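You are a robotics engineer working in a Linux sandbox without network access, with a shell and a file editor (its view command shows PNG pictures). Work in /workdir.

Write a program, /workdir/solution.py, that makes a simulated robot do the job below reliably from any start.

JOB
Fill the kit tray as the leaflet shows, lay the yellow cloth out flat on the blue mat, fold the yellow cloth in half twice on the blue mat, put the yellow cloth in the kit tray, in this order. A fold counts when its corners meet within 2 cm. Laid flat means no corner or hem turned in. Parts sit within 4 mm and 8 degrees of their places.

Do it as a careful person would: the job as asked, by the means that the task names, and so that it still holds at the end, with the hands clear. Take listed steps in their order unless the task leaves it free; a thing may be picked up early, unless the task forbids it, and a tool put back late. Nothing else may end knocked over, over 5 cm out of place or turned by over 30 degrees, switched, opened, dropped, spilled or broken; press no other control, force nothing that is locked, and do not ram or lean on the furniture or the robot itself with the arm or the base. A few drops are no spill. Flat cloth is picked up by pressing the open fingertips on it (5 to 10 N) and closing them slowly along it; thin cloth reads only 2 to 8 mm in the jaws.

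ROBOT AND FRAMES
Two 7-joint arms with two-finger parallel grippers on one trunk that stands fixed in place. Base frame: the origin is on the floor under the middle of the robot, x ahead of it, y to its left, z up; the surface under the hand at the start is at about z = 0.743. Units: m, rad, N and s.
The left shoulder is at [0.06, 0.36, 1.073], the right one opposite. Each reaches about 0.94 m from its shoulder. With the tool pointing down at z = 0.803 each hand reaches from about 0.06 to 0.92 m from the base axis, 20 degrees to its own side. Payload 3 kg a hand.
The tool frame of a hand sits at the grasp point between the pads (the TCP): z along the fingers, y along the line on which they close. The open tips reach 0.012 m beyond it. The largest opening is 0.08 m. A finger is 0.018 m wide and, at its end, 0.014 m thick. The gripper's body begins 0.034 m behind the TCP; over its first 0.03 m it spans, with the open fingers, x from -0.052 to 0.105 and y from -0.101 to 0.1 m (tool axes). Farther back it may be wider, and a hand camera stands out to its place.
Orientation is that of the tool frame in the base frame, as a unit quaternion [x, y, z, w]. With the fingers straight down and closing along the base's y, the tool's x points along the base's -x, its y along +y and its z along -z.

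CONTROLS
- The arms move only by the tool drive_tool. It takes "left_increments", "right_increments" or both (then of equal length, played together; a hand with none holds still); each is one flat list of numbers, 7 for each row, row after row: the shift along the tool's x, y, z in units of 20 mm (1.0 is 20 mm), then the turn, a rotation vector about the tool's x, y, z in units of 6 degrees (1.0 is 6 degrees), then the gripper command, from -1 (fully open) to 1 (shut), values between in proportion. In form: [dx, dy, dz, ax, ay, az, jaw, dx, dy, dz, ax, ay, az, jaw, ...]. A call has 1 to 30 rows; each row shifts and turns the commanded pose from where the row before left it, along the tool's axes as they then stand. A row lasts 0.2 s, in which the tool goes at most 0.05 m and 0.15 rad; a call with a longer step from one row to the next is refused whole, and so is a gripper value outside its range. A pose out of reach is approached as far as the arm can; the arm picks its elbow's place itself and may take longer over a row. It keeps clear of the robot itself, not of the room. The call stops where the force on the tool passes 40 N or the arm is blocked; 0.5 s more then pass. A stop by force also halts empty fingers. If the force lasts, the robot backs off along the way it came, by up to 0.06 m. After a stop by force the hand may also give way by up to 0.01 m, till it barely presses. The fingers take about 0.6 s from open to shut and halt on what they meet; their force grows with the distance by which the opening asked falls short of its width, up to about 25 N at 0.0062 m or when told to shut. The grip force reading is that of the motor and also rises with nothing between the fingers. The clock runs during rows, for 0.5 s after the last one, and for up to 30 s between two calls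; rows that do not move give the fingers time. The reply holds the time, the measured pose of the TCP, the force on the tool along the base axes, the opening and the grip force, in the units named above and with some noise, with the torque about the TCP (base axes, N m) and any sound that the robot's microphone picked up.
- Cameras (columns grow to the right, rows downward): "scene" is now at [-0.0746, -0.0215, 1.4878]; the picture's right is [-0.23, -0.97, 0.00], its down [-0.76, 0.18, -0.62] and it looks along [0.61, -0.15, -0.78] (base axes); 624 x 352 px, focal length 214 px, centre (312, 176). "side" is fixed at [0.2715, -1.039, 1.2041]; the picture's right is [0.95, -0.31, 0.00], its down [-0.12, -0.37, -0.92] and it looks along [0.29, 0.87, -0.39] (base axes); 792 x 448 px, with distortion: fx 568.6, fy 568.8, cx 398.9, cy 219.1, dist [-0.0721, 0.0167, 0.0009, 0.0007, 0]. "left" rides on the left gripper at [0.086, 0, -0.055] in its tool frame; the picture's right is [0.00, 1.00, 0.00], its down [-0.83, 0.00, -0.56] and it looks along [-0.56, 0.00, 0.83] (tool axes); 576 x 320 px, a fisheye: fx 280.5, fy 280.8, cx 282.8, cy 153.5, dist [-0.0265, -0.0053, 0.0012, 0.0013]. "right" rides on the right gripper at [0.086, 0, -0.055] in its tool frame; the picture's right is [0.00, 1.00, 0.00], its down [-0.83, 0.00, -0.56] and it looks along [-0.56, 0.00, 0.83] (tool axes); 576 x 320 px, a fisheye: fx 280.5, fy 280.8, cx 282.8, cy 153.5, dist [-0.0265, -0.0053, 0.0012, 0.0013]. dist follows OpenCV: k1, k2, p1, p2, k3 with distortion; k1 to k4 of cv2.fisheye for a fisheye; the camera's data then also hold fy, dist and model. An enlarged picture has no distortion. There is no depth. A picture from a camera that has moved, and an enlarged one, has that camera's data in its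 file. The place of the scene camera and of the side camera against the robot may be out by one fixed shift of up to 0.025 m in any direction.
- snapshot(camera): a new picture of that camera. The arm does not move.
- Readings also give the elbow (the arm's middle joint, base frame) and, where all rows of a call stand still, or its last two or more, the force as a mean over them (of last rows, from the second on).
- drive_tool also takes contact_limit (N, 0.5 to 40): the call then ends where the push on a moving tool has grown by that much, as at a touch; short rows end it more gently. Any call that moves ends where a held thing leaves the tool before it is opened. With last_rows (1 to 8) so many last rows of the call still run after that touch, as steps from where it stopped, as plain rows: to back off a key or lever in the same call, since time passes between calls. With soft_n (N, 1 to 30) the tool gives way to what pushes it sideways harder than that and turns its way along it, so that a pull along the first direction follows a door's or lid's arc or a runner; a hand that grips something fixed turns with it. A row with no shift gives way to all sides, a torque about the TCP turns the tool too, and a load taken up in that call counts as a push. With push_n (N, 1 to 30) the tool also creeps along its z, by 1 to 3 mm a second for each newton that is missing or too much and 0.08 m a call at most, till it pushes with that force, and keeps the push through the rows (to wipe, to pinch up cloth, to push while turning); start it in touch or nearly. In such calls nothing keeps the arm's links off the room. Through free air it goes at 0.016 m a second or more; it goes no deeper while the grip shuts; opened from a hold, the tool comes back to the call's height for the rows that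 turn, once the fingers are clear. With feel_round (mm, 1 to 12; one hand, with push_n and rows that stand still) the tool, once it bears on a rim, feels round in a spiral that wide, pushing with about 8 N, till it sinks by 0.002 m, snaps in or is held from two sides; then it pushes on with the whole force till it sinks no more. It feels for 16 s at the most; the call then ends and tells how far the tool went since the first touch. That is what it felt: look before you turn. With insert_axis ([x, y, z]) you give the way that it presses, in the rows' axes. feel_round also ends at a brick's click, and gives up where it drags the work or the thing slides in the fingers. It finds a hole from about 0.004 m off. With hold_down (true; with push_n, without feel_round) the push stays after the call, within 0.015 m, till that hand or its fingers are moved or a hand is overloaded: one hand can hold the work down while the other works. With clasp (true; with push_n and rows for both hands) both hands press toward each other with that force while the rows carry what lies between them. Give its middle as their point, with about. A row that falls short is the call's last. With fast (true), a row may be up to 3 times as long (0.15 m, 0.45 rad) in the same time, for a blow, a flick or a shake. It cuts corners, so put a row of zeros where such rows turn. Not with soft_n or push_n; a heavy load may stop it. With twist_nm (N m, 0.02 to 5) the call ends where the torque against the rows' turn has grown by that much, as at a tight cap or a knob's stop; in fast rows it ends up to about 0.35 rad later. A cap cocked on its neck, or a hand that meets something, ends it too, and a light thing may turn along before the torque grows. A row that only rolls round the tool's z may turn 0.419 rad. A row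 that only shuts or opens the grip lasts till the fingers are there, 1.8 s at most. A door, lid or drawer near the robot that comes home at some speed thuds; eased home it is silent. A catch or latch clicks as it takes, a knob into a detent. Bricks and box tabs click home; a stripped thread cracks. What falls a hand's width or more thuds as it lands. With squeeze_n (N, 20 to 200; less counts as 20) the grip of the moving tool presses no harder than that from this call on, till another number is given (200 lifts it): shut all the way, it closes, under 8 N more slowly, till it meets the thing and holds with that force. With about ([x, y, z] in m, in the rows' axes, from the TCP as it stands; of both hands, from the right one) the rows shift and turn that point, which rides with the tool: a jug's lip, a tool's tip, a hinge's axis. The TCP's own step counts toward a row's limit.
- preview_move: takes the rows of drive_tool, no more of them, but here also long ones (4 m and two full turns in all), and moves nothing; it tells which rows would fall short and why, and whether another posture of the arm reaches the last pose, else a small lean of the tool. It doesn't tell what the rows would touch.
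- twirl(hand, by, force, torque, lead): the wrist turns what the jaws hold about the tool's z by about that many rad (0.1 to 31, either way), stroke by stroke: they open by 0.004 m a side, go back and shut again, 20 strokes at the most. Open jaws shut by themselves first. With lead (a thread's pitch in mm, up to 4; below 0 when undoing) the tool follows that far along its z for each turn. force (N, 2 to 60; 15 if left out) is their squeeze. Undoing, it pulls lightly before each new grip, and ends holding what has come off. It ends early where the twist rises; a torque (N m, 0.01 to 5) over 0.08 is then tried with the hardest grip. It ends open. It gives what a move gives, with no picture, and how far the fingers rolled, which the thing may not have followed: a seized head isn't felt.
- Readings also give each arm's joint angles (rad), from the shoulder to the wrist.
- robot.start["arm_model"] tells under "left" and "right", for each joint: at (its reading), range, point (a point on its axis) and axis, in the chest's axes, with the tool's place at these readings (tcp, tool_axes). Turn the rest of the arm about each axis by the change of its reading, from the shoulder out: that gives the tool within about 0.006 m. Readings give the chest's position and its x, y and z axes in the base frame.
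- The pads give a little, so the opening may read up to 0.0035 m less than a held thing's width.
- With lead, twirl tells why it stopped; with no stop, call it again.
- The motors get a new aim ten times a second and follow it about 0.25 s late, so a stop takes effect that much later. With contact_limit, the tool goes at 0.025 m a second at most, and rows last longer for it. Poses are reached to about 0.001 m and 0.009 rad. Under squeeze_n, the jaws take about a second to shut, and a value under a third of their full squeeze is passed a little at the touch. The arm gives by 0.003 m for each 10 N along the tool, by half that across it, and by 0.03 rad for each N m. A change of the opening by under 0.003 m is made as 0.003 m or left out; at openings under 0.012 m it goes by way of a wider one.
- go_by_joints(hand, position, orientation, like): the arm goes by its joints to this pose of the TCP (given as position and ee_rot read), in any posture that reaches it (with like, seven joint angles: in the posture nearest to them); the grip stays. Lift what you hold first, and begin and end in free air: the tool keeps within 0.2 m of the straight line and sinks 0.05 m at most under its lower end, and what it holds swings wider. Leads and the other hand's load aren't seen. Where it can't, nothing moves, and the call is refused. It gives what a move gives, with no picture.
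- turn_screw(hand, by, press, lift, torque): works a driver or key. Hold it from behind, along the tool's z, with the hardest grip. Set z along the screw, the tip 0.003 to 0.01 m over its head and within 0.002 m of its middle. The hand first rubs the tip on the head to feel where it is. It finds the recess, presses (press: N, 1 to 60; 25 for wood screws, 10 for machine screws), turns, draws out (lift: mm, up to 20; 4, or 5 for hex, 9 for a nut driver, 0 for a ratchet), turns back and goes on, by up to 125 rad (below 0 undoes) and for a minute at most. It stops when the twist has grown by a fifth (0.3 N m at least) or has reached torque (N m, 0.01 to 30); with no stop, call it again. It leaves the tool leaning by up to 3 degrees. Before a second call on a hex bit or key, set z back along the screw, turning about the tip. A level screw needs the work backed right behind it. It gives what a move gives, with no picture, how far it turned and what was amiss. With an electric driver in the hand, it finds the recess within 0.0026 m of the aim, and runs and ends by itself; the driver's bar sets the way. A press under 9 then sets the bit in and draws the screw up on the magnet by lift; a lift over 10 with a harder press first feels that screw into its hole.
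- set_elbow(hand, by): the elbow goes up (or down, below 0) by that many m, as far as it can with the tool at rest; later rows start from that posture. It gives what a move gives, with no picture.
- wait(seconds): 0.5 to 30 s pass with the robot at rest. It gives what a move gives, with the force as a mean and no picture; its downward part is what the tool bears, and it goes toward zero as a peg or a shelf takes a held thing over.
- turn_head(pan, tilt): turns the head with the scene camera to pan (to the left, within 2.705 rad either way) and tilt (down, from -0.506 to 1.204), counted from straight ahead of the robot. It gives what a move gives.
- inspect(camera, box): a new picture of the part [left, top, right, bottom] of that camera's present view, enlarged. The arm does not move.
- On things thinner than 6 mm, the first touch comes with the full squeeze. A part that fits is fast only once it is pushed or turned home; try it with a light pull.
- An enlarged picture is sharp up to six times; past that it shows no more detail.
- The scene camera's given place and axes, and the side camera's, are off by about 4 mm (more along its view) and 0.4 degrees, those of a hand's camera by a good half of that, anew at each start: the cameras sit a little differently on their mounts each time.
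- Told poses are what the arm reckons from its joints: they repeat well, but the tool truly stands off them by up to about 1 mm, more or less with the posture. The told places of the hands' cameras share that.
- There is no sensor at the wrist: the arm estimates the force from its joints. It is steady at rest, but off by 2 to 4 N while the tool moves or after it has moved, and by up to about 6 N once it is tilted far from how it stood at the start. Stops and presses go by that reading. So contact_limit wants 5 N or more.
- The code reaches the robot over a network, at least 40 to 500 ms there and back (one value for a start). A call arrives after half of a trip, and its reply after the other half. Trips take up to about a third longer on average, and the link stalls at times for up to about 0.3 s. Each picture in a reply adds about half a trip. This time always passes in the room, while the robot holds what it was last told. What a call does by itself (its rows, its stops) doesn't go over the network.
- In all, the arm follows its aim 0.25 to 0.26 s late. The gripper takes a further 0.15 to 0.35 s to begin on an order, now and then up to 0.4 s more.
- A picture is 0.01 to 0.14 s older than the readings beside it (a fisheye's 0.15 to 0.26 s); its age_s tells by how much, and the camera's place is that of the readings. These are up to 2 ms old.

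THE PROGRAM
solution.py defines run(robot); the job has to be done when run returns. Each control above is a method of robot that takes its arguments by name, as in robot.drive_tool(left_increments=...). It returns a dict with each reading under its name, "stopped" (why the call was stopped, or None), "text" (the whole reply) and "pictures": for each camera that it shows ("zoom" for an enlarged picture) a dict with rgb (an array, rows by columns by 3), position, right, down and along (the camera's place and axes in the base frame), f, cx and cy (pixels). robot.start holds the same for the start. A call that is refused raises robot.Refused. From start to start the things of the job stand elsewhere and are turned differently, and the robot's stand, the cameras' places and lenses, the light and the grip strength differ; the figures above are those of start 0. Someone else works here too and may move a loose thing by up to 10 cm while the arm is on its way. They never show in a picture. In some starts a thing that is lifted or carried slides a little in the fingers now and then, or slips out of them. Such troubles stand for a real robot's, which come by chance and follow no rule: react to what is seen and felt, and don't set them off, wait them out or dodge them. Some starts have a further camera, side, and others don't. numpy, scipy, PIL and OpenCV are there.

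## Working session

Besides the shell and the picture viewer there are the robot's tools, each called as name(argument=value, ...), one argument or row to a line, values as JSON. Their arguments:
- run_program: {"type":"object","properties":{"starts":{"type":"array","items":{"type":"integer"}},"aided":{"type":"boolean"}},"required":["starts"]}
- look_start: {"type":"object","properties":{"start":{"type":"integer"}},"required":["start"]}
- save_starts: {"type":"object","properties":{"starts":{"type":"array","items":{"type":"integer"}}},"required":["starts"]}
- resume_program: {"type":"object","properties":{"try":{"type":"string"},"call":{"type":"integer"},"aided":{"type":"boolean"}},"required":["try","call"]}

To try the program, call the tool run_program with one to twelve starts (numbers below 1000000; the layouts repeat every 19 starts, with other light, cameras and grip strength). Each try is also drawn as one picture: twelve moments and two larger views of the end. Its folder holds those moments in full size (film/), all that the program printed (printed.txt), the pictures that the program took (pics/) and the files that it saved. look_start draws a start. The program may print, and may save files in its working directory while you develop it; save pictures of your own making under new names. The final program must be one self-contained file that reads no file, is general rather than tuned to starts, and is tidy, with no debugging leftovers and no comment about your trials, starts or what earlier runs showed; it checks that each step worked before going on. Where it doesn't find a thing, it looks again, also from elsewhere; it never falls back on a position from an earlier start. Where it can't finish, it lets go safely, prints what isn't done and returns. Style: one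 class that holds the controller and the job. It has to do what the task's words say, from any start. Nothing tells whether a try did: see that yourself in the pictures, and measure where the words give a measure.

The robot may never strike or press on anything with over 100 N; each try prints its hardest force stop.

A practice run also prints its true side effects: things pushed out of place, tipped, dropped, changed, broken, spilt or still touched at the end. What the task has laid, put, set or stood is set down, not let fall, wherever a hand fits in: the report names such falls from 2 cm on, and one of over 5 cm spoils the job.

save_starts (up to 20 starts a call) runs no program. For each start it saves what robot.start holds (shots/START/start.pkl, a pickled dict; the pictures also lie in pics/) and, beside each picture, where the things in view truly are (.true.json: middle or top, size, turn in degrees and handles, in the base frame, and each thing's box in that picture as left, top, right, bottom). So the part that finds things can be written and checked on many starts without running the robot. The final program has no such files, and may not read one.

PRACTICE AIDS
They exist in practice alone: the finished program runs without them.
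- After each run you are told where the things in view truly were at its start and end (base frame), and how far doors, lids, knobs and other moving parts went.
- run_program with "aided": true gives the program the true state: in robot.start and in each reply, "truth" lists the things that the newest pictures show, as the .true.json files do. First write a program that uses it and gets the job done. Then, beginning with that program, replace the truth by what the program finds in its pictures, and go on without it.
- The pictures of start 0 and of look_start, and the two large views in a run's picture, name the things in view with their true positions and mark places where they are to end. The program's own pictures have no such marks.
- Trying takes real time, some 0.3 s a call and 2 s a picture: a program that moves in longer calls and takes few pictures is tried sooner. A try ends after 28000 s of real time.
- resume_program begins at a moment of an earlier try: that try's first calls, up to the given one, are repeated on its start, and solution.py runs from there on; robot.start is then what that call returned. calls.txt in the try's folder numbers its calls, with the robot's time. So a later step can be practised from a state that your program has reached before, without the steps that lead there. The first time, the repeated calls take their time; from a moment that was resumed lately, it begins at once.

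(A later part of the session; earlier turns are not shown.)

```bash
cd /workdir; cat dev/job.py
```

```text
"""Fills the kit tray, lays the cloth flat, folds it twice and puts it in the tray."""
import cv2
import numpy as np
from scipy.spatial.transform import Rotation

HANDS = ('left', 'right')
SHOULDER = {'left': np.array([0.06, 0.36]), 'right': np.array([0.06, -0.36])}
EASY_YAW = {'left': -65, 'right': 50}
EASY_JOINTS = [0.0, -0.15, 0.0, 2.35, 0.0, 0.9, 0.0]
CAMERA_PLACE = np.array([0.086, 0.0, -0.055])
CAMERA_AXIS = np.array([-0.56, 0.0, 0.83])
CLOSE_BOX = (173, 43, 393, 263)
CLOTH_BOX = (110, 0, 456, 250)
CLOSE = 0.19
STRAIGHT_DOWN = -34
TIPS = 0.012

TABLE, MAT, TRAY_FLOOR, RACK, RIM, POST = 0.740, 0.743, 0.744, 0.762, 0.780, 0.778
FUSES = ('yellow', 'blue', 'red', 'green')
TAPE = 'purple'
PARTS = FUSES + (TAPE,)
MAT_SIDES, TRAY_SIDES = (0.42, 0.40), (0.308, 0.228)
CARRY, CARRY_STEP = 0.797, 0.025
SIDE = 0.30
CLOTH_TOP = MAT + 0.002
TOUCH = 0.7565
SWING = ((0.14, 1), (0.55, 1), (0.96, 1), (0.65, 0.79), (0.38, 0.38), (0.14, 0.12), (0.07, 0.08), (0, 0.06), (0, 0.03), (0, 0))
TRAIL = ((0.29, 0.42), (0.145, 0.42), (0, 0.42), (0.11, 0.37), (0.2, 0.255), (0.27, 0.125), (0.34, 0.05), (0.4, 0.02),
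         (0.45, 0.018), (0.47, 0.018))
UNROLL = ((3, 0.05), (2, 0.05), (1.6, 0.3), (1.1, 0.6), (0.3, 0.55), (0.3, 0.1))
FOLDS = ((0, 135, 0.045, 0), (-45, 45, 0.065, 12))
CLOTH_PLACE = -0.04
OVER_RIM = ((0.184, 0.905), (0.084, 0.885), (0.014, 0.81), (-0.035, 0.775), (-0.047, 0.766))
RELAY = np.array([-0.1, 0.08])
FUSE_RADIUS, FUSE_HEIGHT, FUSE_GRIP = 0.011, 0.050, 0.034
TAPE_RADIUS, TAPE_HEIGHT, TAPE_GRIP = 0.028, 0.019, 0.020

# hue, half range of the hue, least saturation; in pictures balanced on the table top
COLOURS = {'yellow': (45, 15, 0.54), 'red': (3, 16, 0.42), 'green': (128, 36, 0.30),
           'blue': (219, 22, 0.22), 'purple': (280, 28, 0.28)}
TABLE_COLOUR = np.array([1.0, 0.883, 0.68])


class Job:
    """The controller of both arms, the picture analysis and the steps of the job."""

    def __init__(self, robot):
        self.robot = robot
        self.state = dict(robot.start)
        self.aim, self.opening = {}, {}
        for hand in HANDS:
            self.settle(hand, True)
            self.opening[hand] = self.width(hand) if self.width(hand) > 0.012 else 0.0
        self.gain = {hand: np.ones(3) for hand in HANDS}
        self.camera_shift = {hand: np.zeros(3) for hand in HANDS}
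        self.mat = self.tray = None
        self.seats, self.parts, self.last_seen, self.mistaken, self.seated = {}, {}, {}, {}, []
        self.balanced, self.calibrated = dict.fromkeys(HANDS, False), dict.fromkeys(HANDS, False)

    # ------------------------------------------------------------------ geometry

    @staticmethod
    def unit(v):
        return v / np.maximum(np.linalg.norm(v, axis=-1, keepdims=True), 1e-9)

    @staticmethod
    def heading(angle):
        return np.array([np.cos(np.radians(angle)), np.sin(np.radians(angle))])

    @staticmethod
    def angle(v):
        return float(np.degrees(np.arctan2(v[1], v[0])))

    @staticmethod
    def nearest(angle, wanted, period=180):
        """The angle, changed by whole periods, that lies nearest to the wanted one."""
        return wanted + (angle - wanted + period / 2) % period - period / 2

    @staticmethod
    def tool(yaw, pitch=0.0):
        """Fingers down; the camera's side faces against yaw, and pitch leans the wrist to that side."""
        return Rotation.from_euler('ZY', [yaw, -pitch], degrees=True) * Rotation.from_quat([0, 1, 0, 0])

    # ------------------------------------------------------------------ controller

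    def call(self, name, **arguments):
        reply = getattr(self.robot, name)(**arguments)
        self.state.update(reply)
        return reply

    def position(self, hand):
        return np.array(self.state[hand + '_position'])

    def width(self, hand):
        return self.state[hand + '_gripper_width']

    def settle(self, hand, turned):
        """Takes the measured place as the commanded one, and the measured turn too if it has left the aim."""
        turn = Rotation.from_quat(self.state[hand + '_ee_rot'])
        if not turned and (turn * self.aim[hand][3].inv()).magnitude() < 0.025:
            self.aim[hand] = (self.position(hand), *self.aim[hand][1:])
            return
        side, along = turn.apply([0, 1, 0]), turn.apply([0, 0, 1])
        yaw = self.nearest(self.angle(side) - 90, EASY_YAW[hand], 360)
        pitch = np.degrees(np.arctan2(along[:2] @ self.heading(yaw), -along[2]))
        self.aim[hand] = (self.position(hand), yaw, pitch, turn)

    def move(self, *legs, step=0.04, rest=0, **options):
        """Drives through the legs and tells whether the hands arrived.

        A leg gives each hand a dict with some of at, yaw, pitch and jaws, and may set its step or rows.
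        """
        hands = [hand for hand in HANDS if any(hand in leg for leg in legs)]
        now = {h: np.r_[self.aim[h][0], self.aim[h][1:3], self.opening[h]] for h in hands}
        path = {hand: [] for hand in hands}
        for leg in legs:
            goal, rows = {}, 1
            for hand in hands:
                wish, old = leg.get(hand, {}), now[hand]
                goal[hand] = new = np.r_[wish.get('at', old[:3]), wish.get('yaw', old[3]),
                                         wish.get('pitch', old[4]), wish.get('jaws', old[5])]
                rows = max(rows, np.linalg.norm(new[:3] - old[:3]) / leg.get('step', step),
                           np.linalg.norm(new[3:5] - old[3:5]) / 8.0)
            rows = leg.get('rows', int(np.ceil(rows - 1e-6)))
            for hand in hands:
                path[hand] += list(np.linspace(now[hand], goal[hand], rows + 1)[1:])
            now = goal
        for hand in hands:
            path[hand] += [now[hand]] * rest
        for first in range(0, len(path[hands[0]]), 30):
            rows = {hand + '_increments': self.increments(hand, path[hand][first:first + 30]) for hand in hands}
            reply = self.call('drive_tool', **rows, **options)
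            stopped = reply['stopped'] or ''
            off = {hand: np.linalg.norm(self.position(hand) - self.aim[hand][0]) for hand in hands}
            for hand in hands:
                if stopped or off[hand] > 0.0012:
                    self.settle(hand, 'now the measured one' in stopped)
            if stopped or max(off.values()) > 0.012 and 'push_n' not in options:
                return False
        return True

    def reach(self, hand, **wish):
        """Moves one hand through free air and takes out what it is then still off."""
        self.move({hand: wish})
        for _ in range(2):
            off = np.linalg.norm(self.position(hand) - wish['at'])
            if off > 0.0007 and not self.state['stopped']:
                self.settle(hand, False)
                self.move({hand: wish})
        return np.linalg.norm(self.position(hand) - wish['at']) < 0.003

    def increments(self, hand, poses):
        rows = []
        for pose in poses:
            at, _, _, turn = self.aim[hand]
            new = self.tool(pose[3], pose[4])
            rows += [*turn.inv().apply(pose[:3] - at) / 0.02, *(turn.inv() * new).as_rotvec() / np.radians(6),
                     np.clip(1 - pose[5] / 0.04, -1, 1)]
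            self.aim[hand], self.opening[hand] = (pose[:3], pose[3], pose[4], new), pose[5]
        return [float(value) for value in rows]

    def raised(self, hand, z):
        """A leg's entry that takes the hand straight up to z, if it is lower."""
        at = self.aim[hand][0]
        return dict(at=[at[0], at[1], max(at[2], z)])

    def aside(self, hand):
        """A leg's entry for the place where a hand waits, out of the other one's way."""
        if hand == 'left':
            return dict(at=[0.48, 0.44, 1.12], yaw=0, pitch=0)
        return dict(at=[0.45, -0.45, 1.08], yaw=0, pitch=0)

    # ------------------------------------------------------------------ pictures

    def picture(self, hand, box=None):
        if box is None:
            picture = dict(self.call('snapshot', camera=hand)['pictures'][hand])
        else:
            picture = dict(self.call('inspect', camera=hand, box=list(box))['pictures']['zoom'])
        picture['position'] = picture['position'] + self.aim[hand][3].apply(self.camera_shift[hand])
        picture['rgb'] = np.float32(picture['rgb'] * self.gain[hand])
        return picture

    def viewpoint(self, point, distance, yaw, pitch):
        """A leg's entry that has the hand's camera look at the point."""
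        at = np.asarray(point) - self.tool(yaw, pitch).apply(CAMERA_PLACE + distance * CAMERA_AXIS)
        return dict(at=at, yaw=yaw, pitch=pitch)

    def balance(self, hand, picture):
        """Sets the camera's colour gains so that the table top has its usual colour."""
        hue, saturation, value = cv2.split(cv2.cvtColor(picture['rgb'], cv2.COLOR_RGB2HSV))
        table = (hue > 18) & (hue < 58) & (saturation > 0.15) & (saturation < 0.52) & (value > 45)
        if table.mean() > 0.03:
            gain = 150 * TABLE_COLOUR / np.median(picture['rgb'][table], axis=0)
            self.gain[hand] = self.gain[hand] * gain
            picture['rgb'] = np.float32(picture['rgb'] * gain)
            self.balanced[hand] = True

    @staticmethod
    def project(picture, points):
        ray = np.asarray(points, float) - picture['position']
        x, y, z = ray @ picture['right'], ray @ picture['down'], ray @ picture['along']
        if picture.get('model') == 'fisheye':
            radius = np.hypot(x, y) + 1e-9
            angle = np.arctan2(radius, z)
            scale = angle * (1 + sum(k * angle ** (2 * i + 2) for i, k in enumerate(picture['dist']))) / radius
        else:
            scale = 1 / np.maximum(z, 1e-6)
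        return np.stack([picture['cx'] + picture['f'] * x * scale,
                         picture['cy'] + picture.get('fy', picture['f']) * y * scale], -1)

    @staticmethod
    def grid(centre, half, cell):
        """The x and y of the cells of a square map."""
        steps = np.arange(-round(half / cell), round(half / cell) + 1) * cell
        return np.stack(np.meshgrid(centre[0] + steps, centre[1] + steps, indexing='ij'), -1)

    def plan(self, picture, grid, z, layer=None):
        """The picture, or a layer made of it, as a map of the level plane at z."""
        pixels = np.float32(self.project(picture, np.dstack([grid, np.full(grid.shape[:2], z)])))
        return cv2.remap(picture['rgb'] if layer is None else layer, pixels - 0.5, None, cv2.INTER_LINEAR)

    @staticmethod
    def tint(rgb, colour):
        """From 0 to 1 for each pixel: how well it has the colour."""
        hue, saturation, value = cv2.split(cv2.cvtColor(cv2.GaussianBlur(rgb, (0, 0), 0.7), cv2.COLOR_RGB2HSV))
        if colour == 'grey':
            return np.clip((0.30 - saturation) / 0.14, 0, 1) * np.clip((value - 70) / 30, 0, 1)
        middle, spread, least = COLOURS[colour]
        off = np.abs((hue - middle + 180) % 360 - 180)
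        return (np.clip(2.5 - 2 * off / spread, 0, 1) * np.clip(0.5 + (saturation - least) / 0.16, 0, 1)
                * np.clip((value - 15) / 20, 0, 1))

    @staticmethod
    def ring_mean(layer, cell, inner, outer):
        """The mean of the map over a ring round each cell."""
        n = int(outer / cell) + 1
        radius = np.hypot(*np.mgrid[-n:n + 1, -n:n + 1])
        kernel = np.clip(outer / cell + 0.5 - radius, 0, 1)
        if inner:
            kernel *= np.clip(radius - inner / cell + 0.5, 0, 1)
        return cv2.filter2D(layer, -1, np.float32(kernel / kernel.sum()))

    @staticmethod
    def peak(score, grid):
        """The place and the height of the map's highest peak."""
        i, j = np.unravel_index(np.argmax(score), score.shape)
        near = np.s_[max(i - 4, 0):i + 5, max(j - 4, 0):j + 5]
        weight = np.clip(score[near] - (score[i, j] - 0.08), 0, None)
        return np.tensordot(weight, grid[near], 2) / weight.sum(), float(score[i, j])

    # ------------------------------------------------------------------ finding things

    def rectangle(self, picture, colour, z, sides):
        """The middle and the turn of the rectangle of this colour and size (along x, along y), or None."""
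        grid = self.grid(picture['position'], 0.7, 0.002)
        mask = np.uint8(self.plan(picture, grid, z, self.tint(picture['rgb'], colour)) > 0.4)
        mask = cv2.morphologyEx(mask, cv2.MORPH_CLOSE, np.ones((3, 3), np.uint8))
        for contour in cv2.findContours(mask, cv2.RETR_EXTERNAL, cv2.CHAIN_APPROX_NONE)[0]:
            if cv2.contourArea(contour) * 0.002 ** 2 > 0.5 * sides[0] * sides[1]:
                middle, size, turn = cv2.minAreaRect(np.float32(grid[contour[:, 0, 1], contour[:, 0, 0]]))
                if np.abs(np.sort(size) - np.sort(sides)).max() < 0.03:
                    return np.array(middle), self.nearest(turn, 0, 90)
        return None

    def fuse_score(self, picture, colour, grid, floor):
        """How well a fuse of this colour, standing on the floor at each cell, fits the picture."""
        cell = grid[1, 0, 0] - grid[0, 0, 0]
        tint = self.tint(picture['rgb'], colour)
        levels = [self.plan(picture, grid, floor + height, tint) for height in (0.020, 0.028, 0.036)]
        body = np.min([self.ring_mean(level, cell, 0.005, 0.009) for level in levels], axis=0)
        around = self.ring_mean(levels[1], cell, 0.02, 0.026)
        grey = self.plan(picture, grid, floor + FUSE_HEIGHT, self.tint(picture['rgb'], 'grey'))
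        top = self.plan(picture, grid, floor + FUSE_HEIGHT, tint)
        tip = self.ring_mean(grey * (1 - top), cell, 0, 0.004) - 0.5 * self.ring_mean(grey, cell, 0.006, 0.009)
        return body * (0.45 * (1 - around) + 0.8 * np.clip(tip, 0, 1))

    def lying_fuse(self, picture, colour, grid, floor, free=True):
        """The middle, the score and the tip's direction of the best fit of a fuse that lies on its side."""
        cell = grid[1, 0, 0] - grid[0, 0, 0]
        vivid = self.tint(picture['rgb'], colour) * np.clip(np.ptp(picture['rgb'], axis=2) / 90, 0, 1.2)
        vivid, grey = (self.plan(picture, grid, floor + FUSE_RADIUS, layer)
                       for layer in (vivid, self.tint(picture['rgb'], 'grey')))
        offsets = self.grid((0, 0), 0.036, cell)
        scores = []
        for direction in range(0, 360, 10):
            along, across = offsets @ self.heading(direction), np.abs(offsets @ self.heading(direction + 90))

            def mean(layer, start, end, inner, outer):
                kernel = np.float32((along > start) & (along < end) & (across >= inner) & (across < outer))
                return cv2.filter2D(layer, -1, kernel / kernel.sum())

            body = np.minimum(mean(vivid, -0.02, -0.008, 0, 0.01), mean(vivid, -0.002, 0.014, 0, 0.008))
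            outside = (mean(vivid, -0.02, 0.01, 0.012, 0.018) + mean(vivid, -0.03, -0.021, 0, 0.011)
                       + mean(vivid, 0.015, 0.026, 0.008, 0.014)) / 3
            ends = (mean(grey, -0.025, -0.02, 0, 0.01) + mean(grey, 0.02, 0.025, 0, 0.004)) / 2
< truncated lines 297-340 >
... 0.85)}]
        if abs(yaw - self.aim[hand][1]) > 45 and min(pitch, self.aim[hand][2]) < -10:
            legs += [{hand: dict(pitch=0)}, {hand: dict(view, pitch=0)}]
        self.move(*legs, {hand: view}, rest=2)
        return self.picture(hand, CLOSE_BOX)

    def find_rectangle(self, colour, z, sides, spots):
        """Looks from above one spot after the other till the whole rectangle is seen."""
        for spot in spots:
            for _ in range(2):
                picture = self.overview('right', spot)
                found = self.rectangle(picture, colour, z, sides)
                if found is not None and np.linalg.norm(found[0] - spot) < 0.12:
                    return found
                grid = self.grid(spot, 0.45, 0.005)
                share = self.ring_mean(self.plan(picture, grid, z, self.tint(picture['rgb'], colour)), 0.005, 0, 0.15)
                middle, score = self.peak(share, grid)
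                if score < 0.4:
                    break
                spot = middle if found is None else found[0]
        raise LookupError(f'nothing {colour} of {sides[0]} by {sides[1]} m is to be seen')

    def find_mat(self):
        spots = [(0.58, -0.07), (0.45, -0.2), (0.65, 0.05)]
        if self.mat is not None:
            spots.insert(0, self.mat)
        self.mat, _ = self.find_rectangle('blue', MAT, MAT_SIDES, np.array(spots))

    def find_tray(self):
        first = self.mat + [0, -0.35] if self.tray is None else self.tray
        spots = np.array([first, (0.55, -0.4), (0.45, -0.55), (0.6, -0.25)])
        self.tray, self.tray_turn = self.find_rectangle('red', RIM, TRAY_SIDES, spots)

    def calibrate(self, hand, point, score, yaw):
        """Corrects the camera's place by what it sees of one thing from two opposite sides."""
        seen = []
        for side in (yaw - 180, yaw):
            picture = self.close_look(hand, point, side, STRAIGHT_DOWN)
            grid = self.grid(point, 0.02, 0.0005)
            seen.append(self.peak(score(picture, grid), grid))
        error = (seen[1][0] - seen[0][0]) / 2
        if min(seen[0][1], seen[1][1]) > 0.3 and np.linalg.norm(error) < 0.008 and abs(self.aim[hand][1] - yaw) < 5:
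            self.camera_shift[hand] = self.camera_shift[hand] - self.aim[hand][3].inv().apply([*error, 0])
            self.calibrated[hand] = True

    def find_seats(self):
        """Finds the tray, and in it the four rings and the post."""
        for _ in range(3):
            self.find_tray()
            picture = self.picture('right', (143, 33, 423, 313))
            grid = self.grid(self.tray, 0.17, 0.001)
            found = {c: self.peak(self.seat_score(picture, c, grid), grid) for c in PARTS}
            self.seats.update({c: spot for c, (spot, score) in found.items() if score > 0.3})
            if len(self.seats) == len(PARTS):
                break
        else:
            raise LookupError('the rings and the post of the tray are not to be seen')
        if not self.calibrated['right']:
            self.calibrate('right', [*self.seats['yellow'], RACK],
                           lambda picture, grid: self.seat_score(picture, 'yellow', grid), 90)

    def find_parts(self, hand, spot, wanted):
        """Notes the loose parts, and the cloth, that are seen from above the spot."""
        picture = self.overview(hand, spot, (123, 0, 443, 300))
        grid = self.grid(spot, 0.3, 0.001)
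        coarse = grid[::5, ::5]
        self.cloth_cells = coarse[self.plan(picture, coarse, 0.76, self.tint(picture['rgb'], 'yellow')) > 0.5]
        for colour in PARTS[len(self.seated):]:
            free = np.ones(grid.shape[:2], bool)
            for place in [*self.seats.values(), *self.mistaken.get(colour, [])]:
                free &= np.linalg.norm(grid - place, axis=-1) > 0.02
            place, score = self.peak(self.part_score(picture, colour, grid, TABLE + 0.001) * free, grid)
            if score < 0.55 and colour == wanted != TAPE:
                middle, fit, _ = self.lying_fuse(picture, colour, grid[::2, ::2], TABLE, free[::2, ::2])
                if fit > score:
                    place, score = middle, fit
            if score > (0.35 if colour == wanted else 0.55):
                self.parts[colour] = place

    def floor(self, spot):
        """The height of what a thing at this spot stands on."""
        if np.all(np.abs(spot - self.tray) < np.array(TRAY_SIDES) / 2):
            return TRAY_FLOOR
        return MAT if np.all(np.abs(spot - self.mat) < np.array(MAT_SIDES) / 2) else TABLE

    # ------------------------------------------------------------------ the kit

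    def use(self, hand):
        """Takes the other hand out of the way."""
        other = HANDS[hand == 'left']
        if np.linalg.norm(self.aim[other][0] - self.aside(other)['at']) > 0.02:
            self.move({other: self.raised(other, 0.9)}, {other: self.aside(other)}, step=0.05)
            if abs(self.state[other + '_joint angles'][2]) > 1.2:
                self.unwind(other)

    def unwind(self, hand):
        """Brings a waiting arm back to its usual posture."""
        try:
            self.call('go_by_joints', hand=hand, position=list(self.aim[hand][0]),
                      orientation=list(self.aim[hand][3].as_quat()), like=EASY_JOINTS)
        except self.robot.Refused:
            return
        self.settle(hand, True)

    def fill_tray(self):
        self.find_seats()
        for colour in PARTS:
            if not any(self.advance(colour) for _ in range(16)):
                raise LookupError(f'the {colour} part could not be put in its place')
            self.seated.append(colour)

    def advance(self, colour):
        """Takes the part one step toward its seat, and tells whether it now sits there."""
        if not self.search(colour):
            self.mistaken.clear()
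            return False
        hand = 'right' if np.linalg.norm(self.parts[colour] - SHOULDER['right']) < 0.74 else 'left'
        self.use(hand)
        spot, direction = self.locate(hand, colour)
        if spot is None:
            return False
        if direction is not None:
            if hand == 'right' and np.linalg.norm(spot - self.mat - RELAY) < 0.08 and 55 < direction < 125:
                self.stand_up(colour, spot, direction)
            else:
                self.lay_ready(hand, colour, spot, direction)
        elif self.pick(hand, colour, spot):
            if hand == 'right':
                return self.insert(colour) and self.is_seated(colour)
            self.set_down(hand, colour, TAPE_GRIP if colour == TAPE else FUSE_GRIP)
        return False

    def search(self, colour):
        """Looks for a part where it was last, then over the whole table."""
        spots = [self.mat + offset for offset in ((-0.08, 0.36), (0, 0), (0, -0.35), (0.1, 0.45), (-0.18, 0.2))]
        if colour in self.last_seen:
            spots.insert(0, self.last_seen[colour])
        for spot in spots:
            if colour not in self.parts:
                spot = np.clip(spot, [0.35, -0.55], [0.7, self.mat[1] + 0.5])
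                hand = 'left' if spot[1] > self.mat[1] + 0.15 else 'right'
                self.use(hand)
                self.find_parts(hand, spot, colour)
        return colour in self.parts

    def free_yaw(self, hand, colour):
        """The turn of the hand that keeps the open fingers farthest from the part's neighbours."""
        spot = self.parts[colour]
        others = [place for c, place in self.parts.items() if c not in (colour, TAPE)]
        cloth = self.cloth_cells[np.linalg.norm(self.cloth_cells - spot, axis=1) > 0.018]
        best = self.angle(spot - SHOULDER[hand]) + (0 if hand == 'left' else 20)

        def room(yaw):
            fingers = spot + np.outer([-0.045, -0.03, 0.03, 0.045], self.heading(yaw + 90))
            gaps = [np.linalg.norm(fingers - place, axis=1).min() - FUSE_RADIUS for place in others]
            if len(cloth):
                gaps.append(np.linalg.norm(fingers[:, None] - cloth, axis=2).min() + 0.005)
            if self.floor(spot) == TRAY_FLOOR:
                gaps.append((np.array(TRAY_SIDES) / 2 - np.abs(fingers - self.tray)).min())
            return min(gaps + [0.035]) - 1e-5 * abs(yaw - best)

        return max(best + np.arange(-90, 90, 10), key=room)

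    def locate(self, hand, colour):
        """Looks at the part from just above: its place or None, and for a fallen fuse its tip's direction."""
        yaw = self.free_yaw(hand, colour)
        spot = self.last_seen[colour] = self.parts.pop(colour)
        for _ in range(3):
            floor = self.floor(spot)
            height = TAPE_HEIGHT if colour == TAPE else FUSE_HEIGHT
            picture = self.close_look(hand, [*spot, floor + height], yaw, 0, jaws=0.08)
            grid = self.grid(spot, 0.06, 0.0005)
            seen, score = self.peak(self.part_score(picture, colour, grid, floor), grid)
            if score < 0.85 and colour != TAPE:
                picture = self.close_look(hand, [*spot, floor + 0.03], yaw, self.steepest(hand, spot, 0.64, 0.8))
                middle, fit, direction = self.lying_fuse(picture, colour, self.grid(spot, 0.06, 0.001), floor)
                seen, score = self.peak(self.part_score(picture, colour, grid, floor), grid)
                if fit > max(score, 0.5):
                    return middle, direction
            if score < 0.45:
                break
            if np.linalg.norm(seen - spot) < 0.015:
                return seen, None
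            spot = seen
        self.mistaken.setdefault(colour, []).append(spot)
        return None, None

    def holds(self, hand, colour):
        """Whether the part is in the jaws; if not, the place is noted for the search."""
        diameter = 2 * (TAPE_RADIUS if colour == TAPE else FUSE_RADIUS)
        if self.opening[hand] == 0 and diameter - 0.006 < self.width(hand) < diameter + 0.004:
            return True
        self.last_seen[colour] = self.position(hand)[:2]
        self.mistaken.clear()
        return False

    def let_go(self, hand, jaws):
        self.move({hand: dict(jaws=jaws)}, rest=1)
        self.move({hand: self.raised(hand, 0.86)}, step=0.02)

    def take(self, hand, colour, at, **pose):
        """Comes down on a part, grips it and lifts it."""
        jaws = 0.08 if colour == TAPE else 0.044
        if (self.reach(hand, at=np.add(at, [0, 0, 0.042]), jaws=jaws, **pose)
                and self.move({hand: dict(at=at)}, step=0.005, contact_limit=9)):
            self.move({hand: dict(jaws=0.0)}, rest=2)
        if self.holds(hand, colour):
            self.move({hand: self.raised(hand, at[2] + CARRY - TABLE)}, step=0.02)
        if self.holds(hand, colour):
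            return True
        self.let_go(hand, jaws)
        return False

    def pick(self, hand, colour, spot):
        return self.take(hand, colour, [*spot, self.floor(spot) + (TAPE_GRIP if colour == TAPE else FUSE_GRIP)], pitch=0)

    def set_down(self, hand, colour, grip, **pose):
        """Puts the held part on the mat, where both hands can take it."""
        spots = [self.mat + RELAY + offset for offset in ((0, 0), (0, -0.07), (0.06, -0.03))]
        spot = max(spots, key=lambda s: min([0.09] + [np.linalg.norm(s - p) for p in self.parts.values()]))
        self.move({hand: dict(at=[*spot, CARRY + grip], **pose)}, step=CARRY_STEP)
        if self.holds(hand, colour):
            self.move({hand: dict(at=[*spot, MAT + grip + 0.02])})
            self.move({hand: dict(at=[*spot, MAT + grip - 0.003])}, step=0.003, contact_limit=6)
            self.parts[colour] = spot
        self.let_go(hand, 0.08 if colour == TAPE else 0.044)

    def lay_ready(self, hand, colour, middle, direction):
        """Lays a fallen fuse on the mat with its tip to the left, ready to be stood up."""
        turn = self.nearest(90 - direction, 0, 360)
        yaw = self.nearest(direction, EASY_YAW[hand] - turn / 2)
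        if self.take(hand, colour, [*middle, self.floor(middle) + 0.015], yaw=yaw, pitch=0):
            self.set_down(hand, colour, 0.015, yaw=yaw + turn)

    def stand_up(self, colour, middle, direction):
        """Grips a fallen fuse with the hand leaning over its tip, and leans the hand the other way."""
        if self.take('right', colour, [*middle + 0.009 * self.heading(direction), MAT + 0.017], yaw=direction, pitch=-42):
            self.set_down('right', colour, 0.037, pitch=35)

    def insert(self, colour):
        """Carries the held part to the rack and puts it in its ring or over the post."""
        hand, tape = 'right', colour == TAPE
        grip = TAPE_GRIP if tape else FUSE_GRIP
        self.move({hand: dict(at=[*self.mat + [0, -0.1], CARRY + grip], yaw=90)}, step=CARRY_STEP)
        for _ in range(3):
            if not self.holds(hand, colour):
                return False
            seat = self.seats[colour]
            picture = self.close_look(hand, [*seat + [0, 0.02], POST if tape else RACK], 90, STRAIGHT_DOWN)
            if not self.holds(hand, colour):
                return False
            grid = self.grid(seat, 0.015, 0.0005)
            seat, score = self.peak(self.seat_score(picture, colour, grid), grid)
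            if score < 0.3:
                self.set_down(hand, colour, grip)
                self.find_seats()
                return False
            self.seats[colour] = seat
            self.move({hand: dict(at=[*seat, RACK + grip + 0.04], pitch=0)})
            if not self.holds(hand, colour):
                return False
            if self.lower_tape(seat) if tape else self.lower_fuse(seat):
                self.let_go(hand, 0.066 if tape else 0.032)
                self.last_seen[colour] = seat
                return True
            self.move({hand: self.raised(hand, 0.84)}, step=0.02)
        self.set_down(hand, colour, grip)
        return False

    def lower_fuse(self, seat):
        hand, home = 'right', TRAY_FLOOR + FUSE_GRIP
        self.reach(hand, at=[*seat, home + 0.035])
        self.move({hand: dict(at=[*seat, home - 0.002])}, step=0.003, contact_limit=6)
        if self.position(hand)[2] > home + 0.011:
            self.move({hand: {}, 'rows': 10}, push_n=9, feel_round=5)
        return self.position(hand)[2] < home + 0.012

    def lower_tape(self, seat):
        hand, lowest = 'right', RIM + TIPS + 0.0015
        self.reach(hand, at=[*seat, lowest + 0.02])
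        self.move({hand: dict(at=[*seat, lowest])}, step=0.003, contact_limit=6)
        return self.position(hand)[2] < lowest + 0.002

    def is_seated(self, colour):
        floor, height = (RACK, TAPE_HEIGHT) if colour == TAPE else (TRAY_FLOOR, FUSE_HEIGHT)
        seat = self.seats[colour]
        picture = self.close_look('right', [*seat, floor + height], 0, 0, jaws=0.08)
        grid = self.grid(seat, 0.03, 0.0005)
        spot, score = self.peak(self.part_score(picture, colour, grid, floor), grid)
        return score > 0.35 and np.linalg.norm(spot - seat) < 0.009
```

```bash
cd /workdir; sed -n 295,342p dev/job.py; cat dev/hook.py dev/chook.py dev/d2.py dev/d3.py dev/mk.sh dev/mkr.sh dev/ev.sh dev/sheet.py dev/foldsheet.py
```

```text
                       + mean(vivid, 0.015, 0.026, 0.008, 0.014)) / 3
            ends = (mean(grey, -0.025, -0.02, 0, 0.01) + mean(grey, 0.02, 0.025, 0, 0.004)) / 2
            scores.append((0.6 * (body - outside) + 0.8 * ends * np.minimum(2 * body, 1)) * free)
        direction = int(np.argmax([score.max() for score in scores]))
        return *self.peak(scores[direction], grid), 10 * direction

    def tape_score(self, picture, grid, floor):
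        cell = grid[1, 0, 0] - grid[0, 0, 0]
        top = self.plan(picture, grid, floor + TAPE_HEIGHT, self.tint(picture['rgb'], TAPE))
        return (self.ring_mean(top, cell, 0.021, TAPE_RADIUS) - self.ring_mean(top, cell, 0.013, 0.020)
                - 0.3 * self.ring_mean(top, cell, TAPE_RADIUS, 0.034))

    def part_score(self, picture, colour, grid, floor):
        if colour == TAPE:
            return self.tape_score(picture, grid, floor)
        return self.fuse_score(picture, colour, grid, floor)

    def seat_score(self, picture, colour, grid):
        """How well the ring of this colour, or for the tape the post, fits the picture at each cell."""
        cell = grid[1, 0, 0] - grid[0, 0, 0]
        bright = picture['rgb'].max(axis=2) / 130
        if colour == TAPE:
            top = self.plan(picture, grid, POST, self.tint(picture['rgb'], 'grey') * bright)
            return self.ring_mean(top, cell, 0.009, 0.013) - self.ring_mean(top, cell, 0.013, 0.017)
        ring = self.plan(picture, grid, RACK, self.tint(picture['rgb'], colour) * bright)
        return (self.ring_mean(ring, cell, 0.012, 0.0165) - 0.5 * self.ring_mean(ring, cell, 0.008, 0.012)
                - 0.5 * self.ring_mean(ring, cell, 0.0165, 0.021))

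    @staticmethod
    def steepest(hand, spot, near, far):
        """The pitch that has the camera look down on the spot as steeply as the arm's reach allows."""
        return float(np.interp(np.linalg.norm(spot[:2] - SHOULDER[hand]), [near, far], [-30, -4]))

    def overview(self, hand, spot, box=None, distance=0.47):
        """A picture from high above the spot."""
        view = self.viewpoint([*spot, TABLE], distance, 0, self.steepest(hand, spot, 1.07 - distance, 0.82))
        self.move({hand: self.raised(hand, 0.9)}, {hand: dict(view, jaws=0.08)}, step=0.05, rest=2)
        picture = self.picture(hand, box)
        if not self.balanced[hand]:
            self.balance(hand, picture)
        return picture

    def close_look(self, hand, point, yaw, pitch, **jaws):
        """An enlarged picture of the point from near by."""
        view = dict(self.viewpoint(point, CLOSE, yaw, pitch), **jaws)
        legs = [{hand: self.raised(hand, 0.85)}]
        if abs(yaw - self.aim[hand][1]) > 45 and min(pitch, self.aim[hand][2]) < -10:
            legs += [{hand: dict(pitch=0)}, {hand: dict(view, pitch=0)}]


import builtins, functools, traceback, pickle, time as _time
_log=open('log.txt','w'); _depth=[0]
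def print(*a): builtins.print('  '*_depth[0],*a,file=_log); _log.flush()
def _f(v):
    if isinstance(v,np.ndarray): return str(np.round(v,4).tolist()) if v.size<14 else f'arr{v.shape}'
    if isinstance(v,(float,np.floating)): return '%.4g'%v
    if isinstance(v,dict): return 'pic' if 'rgb' in v else '{'+','.join(f'{k}:{_f(x)}' for k,x in v.items())+'}'
    if isinstance(v,(list,tuple)): return '('+','.join(_f(x) for x in v)+')' if len(v)<12 else f'list{len(v)}'
    return 'fn' if callable(v) else str(v)
def trace(*names):
    for n in names:
        raw=Job.__dict__[n]; static=isinstance(raw,staticmethod); f=raw.__func__ if static else raw
        def w(self,*a,_f0=f,_n=n,_s=static,**k):
            print(f'{_n}',*map(_f,a),f"t={self.state['time']:.0f} c={self.ncall}"); _depth[0]+=1
            try: r=_f0(*a,**k) if _s else _f0(self,*a,**k)
            finally: _depth[0]-=1
            if r is not None: print(f' {_n} ->',_f(r))
            return r
        setattr(Job,n,w)
Job.ncall=0
_call=Job.call
def call(self,name,**k):
    r=_call(self,name,**k); self.ncall+=name!='preview_move'
    if name not in('snapshot','inspect') and (r.get('stopped') or 'push_n' in k or 'contact_limit' in k):
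        hs=[h for h in HANDS if h+'_increments' in k]
        print('~',self.ncall,{a:b for a,b in k.items() if 'incr' not in a},(r['stopped'] or '')[:75],*[f"{h[0]}{r[h+'_position']} F{r[h+'_contact_force']} w{r[h+'_gripper_width']}" for h in hs])
        if 'feel_round' in k: print(r['text'][:400])
    return r
Job.call=call
_move=Job.move
def move(self,*l,**k):
    r=_move(self,*l,**k)
    if not r and not self.state['stopped']: print('SHORT',_f(l[-1]),self.state['left_position'],self.state['right_position'])
    return r
Job.move=move
_peak=Job.peak
def peak(s,g):
    r=_peak(s,g); print('peak',_f(r)); return r
Job.peak=staticmethod(peak)
def truth(J,name,key=None):
    tr=J.state.get('truth') or []
    for t in (tr['things'] if isinstance(tr,dict) else tr):
        if t['name'].startswith(name) and (key is None or key in t): return t
def run(robot):
    J=Job(robot); t0=_time.time()
    try: dev(J)
    except Exception: _depth[0]=0; print(traceback.format_exc()); builtins.print('EXC',traceback.format_exc()[-200:])
    print('end t',J.state['time'],'calls',J.ncall,'real',round(_time.time()-t0))

Job.nv=0; Job.tag=''
def spread(t):
    k=np.array(t['own_corners'])[:,:2]; D=np.linalg.norm(k[:,None]-k[None],axis=2)
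    return [round(D[i,j]*1000) for i,j in((0,1),(2,3),(1,2),(0,3),(0,2),(1,3))]
_outline=Job.outline
def outline(self,pic,centre,*a,**k):
    r=_outline(self,pic,centre,*a,**k); t=truth(self,'yellow cloth'); c=self.mat+[0,0.04] if abs(centre[1]-self.mat[1])<0.2 else centre
    self.dc=c; g=self.grid(c,0.27,0.001); im=np.ascontiguousarray(np.uint8(np.clip(self.plan(pic,g,CLOTH_TOP),0,255))[::-1,::-1,::-1])
    if t:
        for i,kk in enumerate(t['own_corners']): q=px(self,kk); cv2.circle(im,q,4,(0,0,255),1); cv2.putText(im,str(i),(q[0]+6,q[1]),0,0.9,(0,0,255),2)
    area=0 if r is None else cv2.contourArea(np.float32(r))/0.09
    self.nv+=1; cv2.putText(im,f"{self.nv} {self.tag} {area:.2f}",(5,32),0,1.1,(255,255,255),2); self.im=im; cv2.imwrite(f'v{self.nv:02d}.png',im)
    print(f'VIEW {self.nv} {self.tag} c={self.ncall} area {area:.3f}',t and (t['lies_open'],spread(t),t['top_z']),'j3',self.state['left_joint angles'][2],self.state['right_joint angles'][2])
    pickle.dump(dict(outline=r,truth=t,mat=self.mat,pic={**pic,'rgb':np.uint8(np.clip(pic['rgb'],0,255))}),open(f'o{self.nv:02d}.pkl','wb'))
    return r
Job.outline=outline
def px(J,k): return (int((J.dc[1]+0.27-k[1])*1000),int((J.dc[0]+0.27-k[0])*1000))
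_pinch=Job.pinch
def pinch(self,grips,jaws=0.045,*a,**k):
    if self.nv:
        for h,(p,yaw) in grips.items(): d=self.heading(yaw+90)*jaws/2; cv2.line(self.im,px(self,p-d),px(self,p+d),(0,255,0),3)
        cv2.imwrite(f'v{self.nv:02d}.png',self.im)
    r=_pinch(self,grips,jaws,*a,**k); print('pinch ->',r,[self.width(h) for h in grips]); return r
Job.pinch=pinch
def clear_parts(J):
    P=[truth(J,c+(' tape' if c==TAPE else ' service')) for c in PARTS]
    J.use('right'); J.find_mat(); J.tray=J.mat+[-0.03,-0.345]; J.tray_turn=0; J.seats={'yellow':J.tray+[0.11,-0.0145]}
    J.calibrate('right',[*J.seats['yellow'],RACK],lambda p,g:J.seat_score(p,'yellow',g),90); J.use('left')
    J.cloth_cells=np.zeros((0,2)); J.parts={c:np.array(t['centre'][:2]) for c,t in zip(PARTS,P) if t}
    for i,c in enumerate(list(J.parts)):
        p=J.parts[c]; yaw=J.free_yaw('left',c); del J.parts[c]; z=0.76 if c==TAPE else 0.774; q=np.array([max(J.mat[0]-0.17,0.36)+0.06*i,J.mat[1]+0.68])
        L=lambda p,z,**k:{'left':dict(at=[*p,z],**k)}
        J.move(L(p,0.86,yaw=yaw,pitch=0,jaws=0.08 if c==TAPE else 0.044),dict(L(p,z),step=0.03),{'left':dict(jaws=0)},step=0.05,rest=2)
        J.move(L(p,0.85),L(np.maximum(p,[0.36,-1]),0.85),L(q,0.85,yaw=-90),L(q,z+0.006),{'left':dict(jaws=0.08)},L(q,0.87),step=0.05)
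    print('STATE',dict(mat=J.mat.tolist(),shift=J.camera_shift['right'].tolist(),gain=J.gain['right'].tolist()))
def restore(J,st):
    J.mat=np.array(st['mat']); J.tray=J.mat+[-0.03,-0.345]; J.tray_turn=0; J.camera_shift['right']=np.array(st['shift']); J.gain['right']=np.array(st['gain']); J.balanced['right']=True

def look(J,tag):
    J.use('right'); J.tag=tag; o=J.see_cloth(); J.tag=''; return o
def area(o): return cv2.contourArea(np.float32(o))/0.09

def find(J):
    o=look(J,'T1')
    if o is None or o[:,1].mean()>J.mat[1]+0.17:
        c=J.mat+[0.1,0.3] if o is None else o.mean(0); J.use('left'); o=J.see_cloth('left',c-J.mat)
    return o
def state(run):
    import ast
    return ast.literal_eval([l for l in open(f'/workdir/runs/{run}/log.txt') if 'STATE' in l][0].split('STATE')[1].strip())
Job.ns=0
def closeup(J,p,tag,yaw=0,pitch=-10):
    pic=J.close_look('right',[*p,0.745],yaw,pitch,jaws=0.08); im=np.ascontiguousarray(np.uint8(np.clip(pic['rgb'],0,255))[...,::-1]); t=truth(J,'yellow cloth')
    if t:
        for i,k in enumerate(t['own_corners']): q=tuple(int(v) for v in J.project(pic,k)); cv2.circle(im,q,5,(0,0,255),1)
    h,w=im.shape[:2]; s=min(h,w)//3; im=cv2.resize(im[h//2-s:h//2+s,w//2-s:w//2+s],(300,300)); cv2.putText(im,tag,(5,25),0,0.8,(255,255,255),2); J.ns+=1; cv2.imwrite(f's{J.ns:02d}.png',im)
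def own(J):
    J.call('snapshot',camera='scene'); t=truth(J,'yellow cloth'); return np.array(t['own_corners'])
Job.debug=lambda J,tag:None
def sidecam(J,tag,p,half=0.2,cam='scene'):
    sc=dict(J.call('snapshot',camera=cam)['pictures'][cam]); H,W=sc['rgb'].shape[:2]
    p=np.array(p,float); u=J.project(sc,p); r=half/np.linalg.norm(p-sc['position'])*sc['f']
    box=[int(np.clip(v,0,m)) for v,m in zip([u[0]-r,u[1]-r,u[0]+r,u[1]+r],[W,H,W,H])]
    im=np.ascontiguousarray(J.call('inspect',camera=cam,box=box)['pictures']['zoom']['rgb'][...,::-1]); t=truth(J,'yellow cloth')
    h,w=im.shape[:2]; s=min(h,w)//2; im=cv2.resize(im[h//2-s:h//2+s,w//2-s:w//2+s],(400,400))
    cv2.putText(im,tag,(10,24),0,0.8,(0,0,255),2); J.ns+=1; cv2.imwrite(f's{J.ns:02d}.png',im); print(tag,J.position('left'),J.position('right'),t and t['own_corners'])

for _n in ('unroll','smooth','turn_over','unfold'):
    def _w(self,o,*a,_f0=getattr(Job,_n),_n=_n):
        r=_f0(self,o,*a); self.tag=_n[:2]+(str(a[0]) if a else ''); return r
    setattr(Job,_n,_w)
def gaps(J):
    k=np.array(truth(J,'yellow cloth')['own_corners'])[:,:2]; D=np.linalg.norm(k[:,None]-k[None],axis=2)
    return sorted(int(D[i,j]*1000) for i in range(4) for j in range(i))
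trace('unfold','turn_over','smooth','unroll','fold','unwind','stow','fetch','lay_flat')
def dev(J):
    clear_parts(J); J.ALONG,J.INSET=((22,0.016),(32,0.012))[int(J.mat[0]*1e4)%2]; print('RES par',J.ALONG)
    _fc=J.find_cloth
    def fc():
        if J.state['time']>850 and not J.flat: raise LookupError('time')
        return _fc()
    J.find_cloth=fc; J.flat=False
    _lf=J.lay_flat
    def lf():
        J.flat=False; _lf(); t=truth(J,'yellow cloth'); print('RES flat',t['lies_open'],spread(t),'t',int(J.state['time']),'c',J.ncall); J.flat=True
    J.lay_flat=lf
    _fo=J.fold
    def fo(n):
        r=_fo(n); print(f'RES f{n}',r,gaps(J)[:2] if n==1 else gaps(J)[-1],'c',J.ncall); return r
    J.fold=fo
    J.pack_cloth(); print('RES DONE',gaps(J)[-1])
trace('smooth','unroll','unwind','turn_over','unfold','trail')
def dev(J):
    restore(J,ST); o=look(J,'0'); J.ALONG=22; J.INSET=0.016
    J.turn_over(o); J.put_down(); o=look(J,'t'); J.is_flat(o)
    J.unroll(o,2); o=look(J,'r2'); J.is_flat(o)
    J.unroll(o,1); o=look(J,'r1'); J.is_flat(o)
    J.unfold(o); J.put_down(); o=look(J,'u'); J.is_flat(o)
cd /workdir/dev; cat job.py cloth.py hook.py chook.py $1.py > /workdir/solution.py; python3 -m py_compile /workdir/solution.py
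cd /workdir/dev; cat job.py cloth.py hook.py chook.py $1.py > /workdir/solution.py; echo "ST=$(grep -h STATE /workdir/runs/$2/log.txt | sed 's/.*STATE//')" >> /workdir/solution.py; python3 -m py_compile /workdir/solution.py
cd /workdir; for d in $(ls -d runs/$1_start* | sort -t t -k3 -n); do echo "${d##*start}: $(grep -E 'length|SHORT|pinch ->|left the|passed its|blocked|Error|apart|^ *RES|^end|^ *(unroll|smooth|fetch|turn_over|unfold) arr' $d/log.txt | sed -E 's/.*length (0\.[0-9]{3}).*/L\1/; s/.*apart 0\.([0-9]{1,3})[0-9]* 0\.([0-9]{1,3})[0-9]* (.).*/A\1-\2\3/; s/.*pinch -> T.*/p/; s/.*pinch -> F[a-z]* (.*)/pF\1/; s/.*SHORT.*/SHORT/; s/.*left the tool.*/LOST/; s/.*passed its.*/FORCE/; s/.*blocked.*/BLOCK/; s/^ *RES//; s/^ *(unroll|fetch|smooth|turn_over|unfold|fold) arr[^)]*\) ?(-?[0-9]?).*/\1\2/' | tr '\n' ' ')"; done
import sys,glob,cv2,numpy as np,re
run=sys.argv[1]; w=int(sys.argv[2]); sel=sys.argv[3] if len(sys.argv)>3 else ':'; per=int(sys.argv[4]) if len(sys.argv)>4 else 1
only=sys.argv[5].split(',') if len(sys.argv)>5 else None
rows=[]
for d in sorted(glob.glob(f'/workdir/runs/{run}_start*'),key=lambda d:int(d.split('start')[-1])):
    if only and d.split('start')[-1] not in only: continue
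    fs=sorted(glob.glob(d+'/v*.png'))
    fs=eval(f'fs[{sel}]') if ':' in sel else [fs[int(i)] for i in sel.split(',') if -len(fs)<=int(i)<len(fs)]
    ims=[cv2.resize(cv2.imread(f),(w,w),interpolation=cv2.INTER_AREA) for f in fs] or [np.zeros((w,w,3),np.uint8)]
    cv2.putText(ims[0],d.split('start')[-1],(3,w-6),0,0.6,(255,0,255),2); rows.append(np.hstack(ims))
W=max(r.shape[1] for r in rows); rows=[np.pad(r,((0,2),(0,W-r.shape[1]+4),(0,0))) for r in rows]
rows+=[np.zeros_like(rows[0])]*(-len(rows)%per)
cv2.imwrite('/workdir/dev/m.png',np.vstack([np.hstack(rows[i:i+per]) for i in range(0,len(rows),per)]))
import sys,glob,cv2,numpy as np,re
run=sys.argv[1]; w=int(sys.argv[2]); per=int(sys.argv[3]); groups=[]
for d in sorted(glob.glob(f'/workdir/runs/{run}_start*'),key=lambda d:int(d.split('start')[-1])):
    v=None; cur=None
    for l in open(d+'/log.txt'):
        if 'print(' in l: continue
        m=re.search(r'VIEW (\d+)',l)
        if m: v=int(m.group(1))
        if 'RES flat' in l: cur=[v+1]; groups.append((d,cur))
        if 'RES f1' in l: cur.append(v+('True' in l))
        if 'RES f2' in l: cur.append(v)
rows=[]
for d,g in groups:
    ims=[cv2.resize(cv2.imread(f'{d}/v{v:02d}.png')[80:-20,60:-40],(w,w),interpolation=cv2.INTER_AREA) for v in g]
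    ims+=[np.zeros((w,w,3),np.uint8)]*(3-len(ims)); cv2.putText(ims[0],d.split('start')[-1]+':%d'%g[0],(3,w-6),0,0.6,(255,0,255),2); rows.append(np.hstack(ims))
rows+=[np.zeros_like(rows[0])]*(-len(rows)%per)
cv2.imwrite('/workdir/dev/m.png',np.vstack([np.hstack(rows[i:i+per]) for i in range(0,len(rows),per)]))
```

```bash
cd /workdir; ls runs; ls runs/038_start9 | head -80; cat runs/038_start9/printed.txt | cut -c1-260 | tail -60
```

```text
002_start0
003_start0
004_start0
004_start2
004_start3
004_start9
005_start0
005_start13
005_start2
005_start3
005_start9
006_start9
007_start9
008_start9
009_start9
010_start9
011_start9
012_start9
013_start9
014_start9
015_start9
016_start9
017_start9
018_start9
019_start9
020_start0
020_start7
021_start0
021_start12
022_start12
023_start1
023_start14
023_start17
023_start2
023_start7
023_start9
024_start0
024_start1
024_start14
024_start15
024_start2
024_start3
024_start7
024_start9
025_start0
025_start1
025_start11
025_start13
025_start14
025_start15
025_start2
025_start3
025_start4
025_start6
025_start7
025_start9
026_start1
026_start13
026_start15
026_start3
026_start4
026_start6
026_start7
026_start9
027_start1
028_start1
029_start1
030_start1
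031_start1
032_start1
032_start13
032_start14
032_start15
032_start3
032_start6
032_start7
032_start9
033_start9
034_start9
035_start9
036_start9
037_start9
038_start0
038_start1
038_start11
038_start13
038_start14
038_start15
038_start16
038_start2
038_start3
038_start6
038_start7
038_start9
calls.txt
film
film.png
log.txt
o01.pkl
o02.pkl
o03.pkl
o04.pkl
o05.pkl
o06.pkl
o07.pkl
o08.pkl
o09.pkl
o10.pkl
o11.pkl
o12.pkl
o13.pkl
o14.pkl
o15.pkl
o16.pkl
o17.pkl
o18.pkl
o19.pkl
o20.pkl
o21.pkl
o22.pkl
o23.pkl
o24.pkl
o25.pkl
o26.pkl
o27.pkl
o28.pkl
o29.pkl
o30.pkl
o31.pkl
o32.pkl
o33.pkl
o34.pkl
o35.pkl
pics
printed.txt
solution.py
v01.png
v02.png
v03.png
v04.png
v05.png
v06.png
v07.png
v08.png
v09.png
v10.png
v11.png
v12.png
v13.png
v14.png
v15.png
v16.png
v17.png
v18.png
v19.png
v20.png
v21.png
v22.png
v23.png
v24.png
v25.png
v26.png
v27.png
v28.png
v29.png
v30.png
v31.png
v32.png
v33.png
v34.png
v35.png
EXC th()
  File "solution.py", line 1158, in fc
    if J.state['time']>850 and not J.flat: raise LookupError('time')
                                           ^^^^^^^^^^^^^^^^^^^^^^^^^
LookupError: time
```

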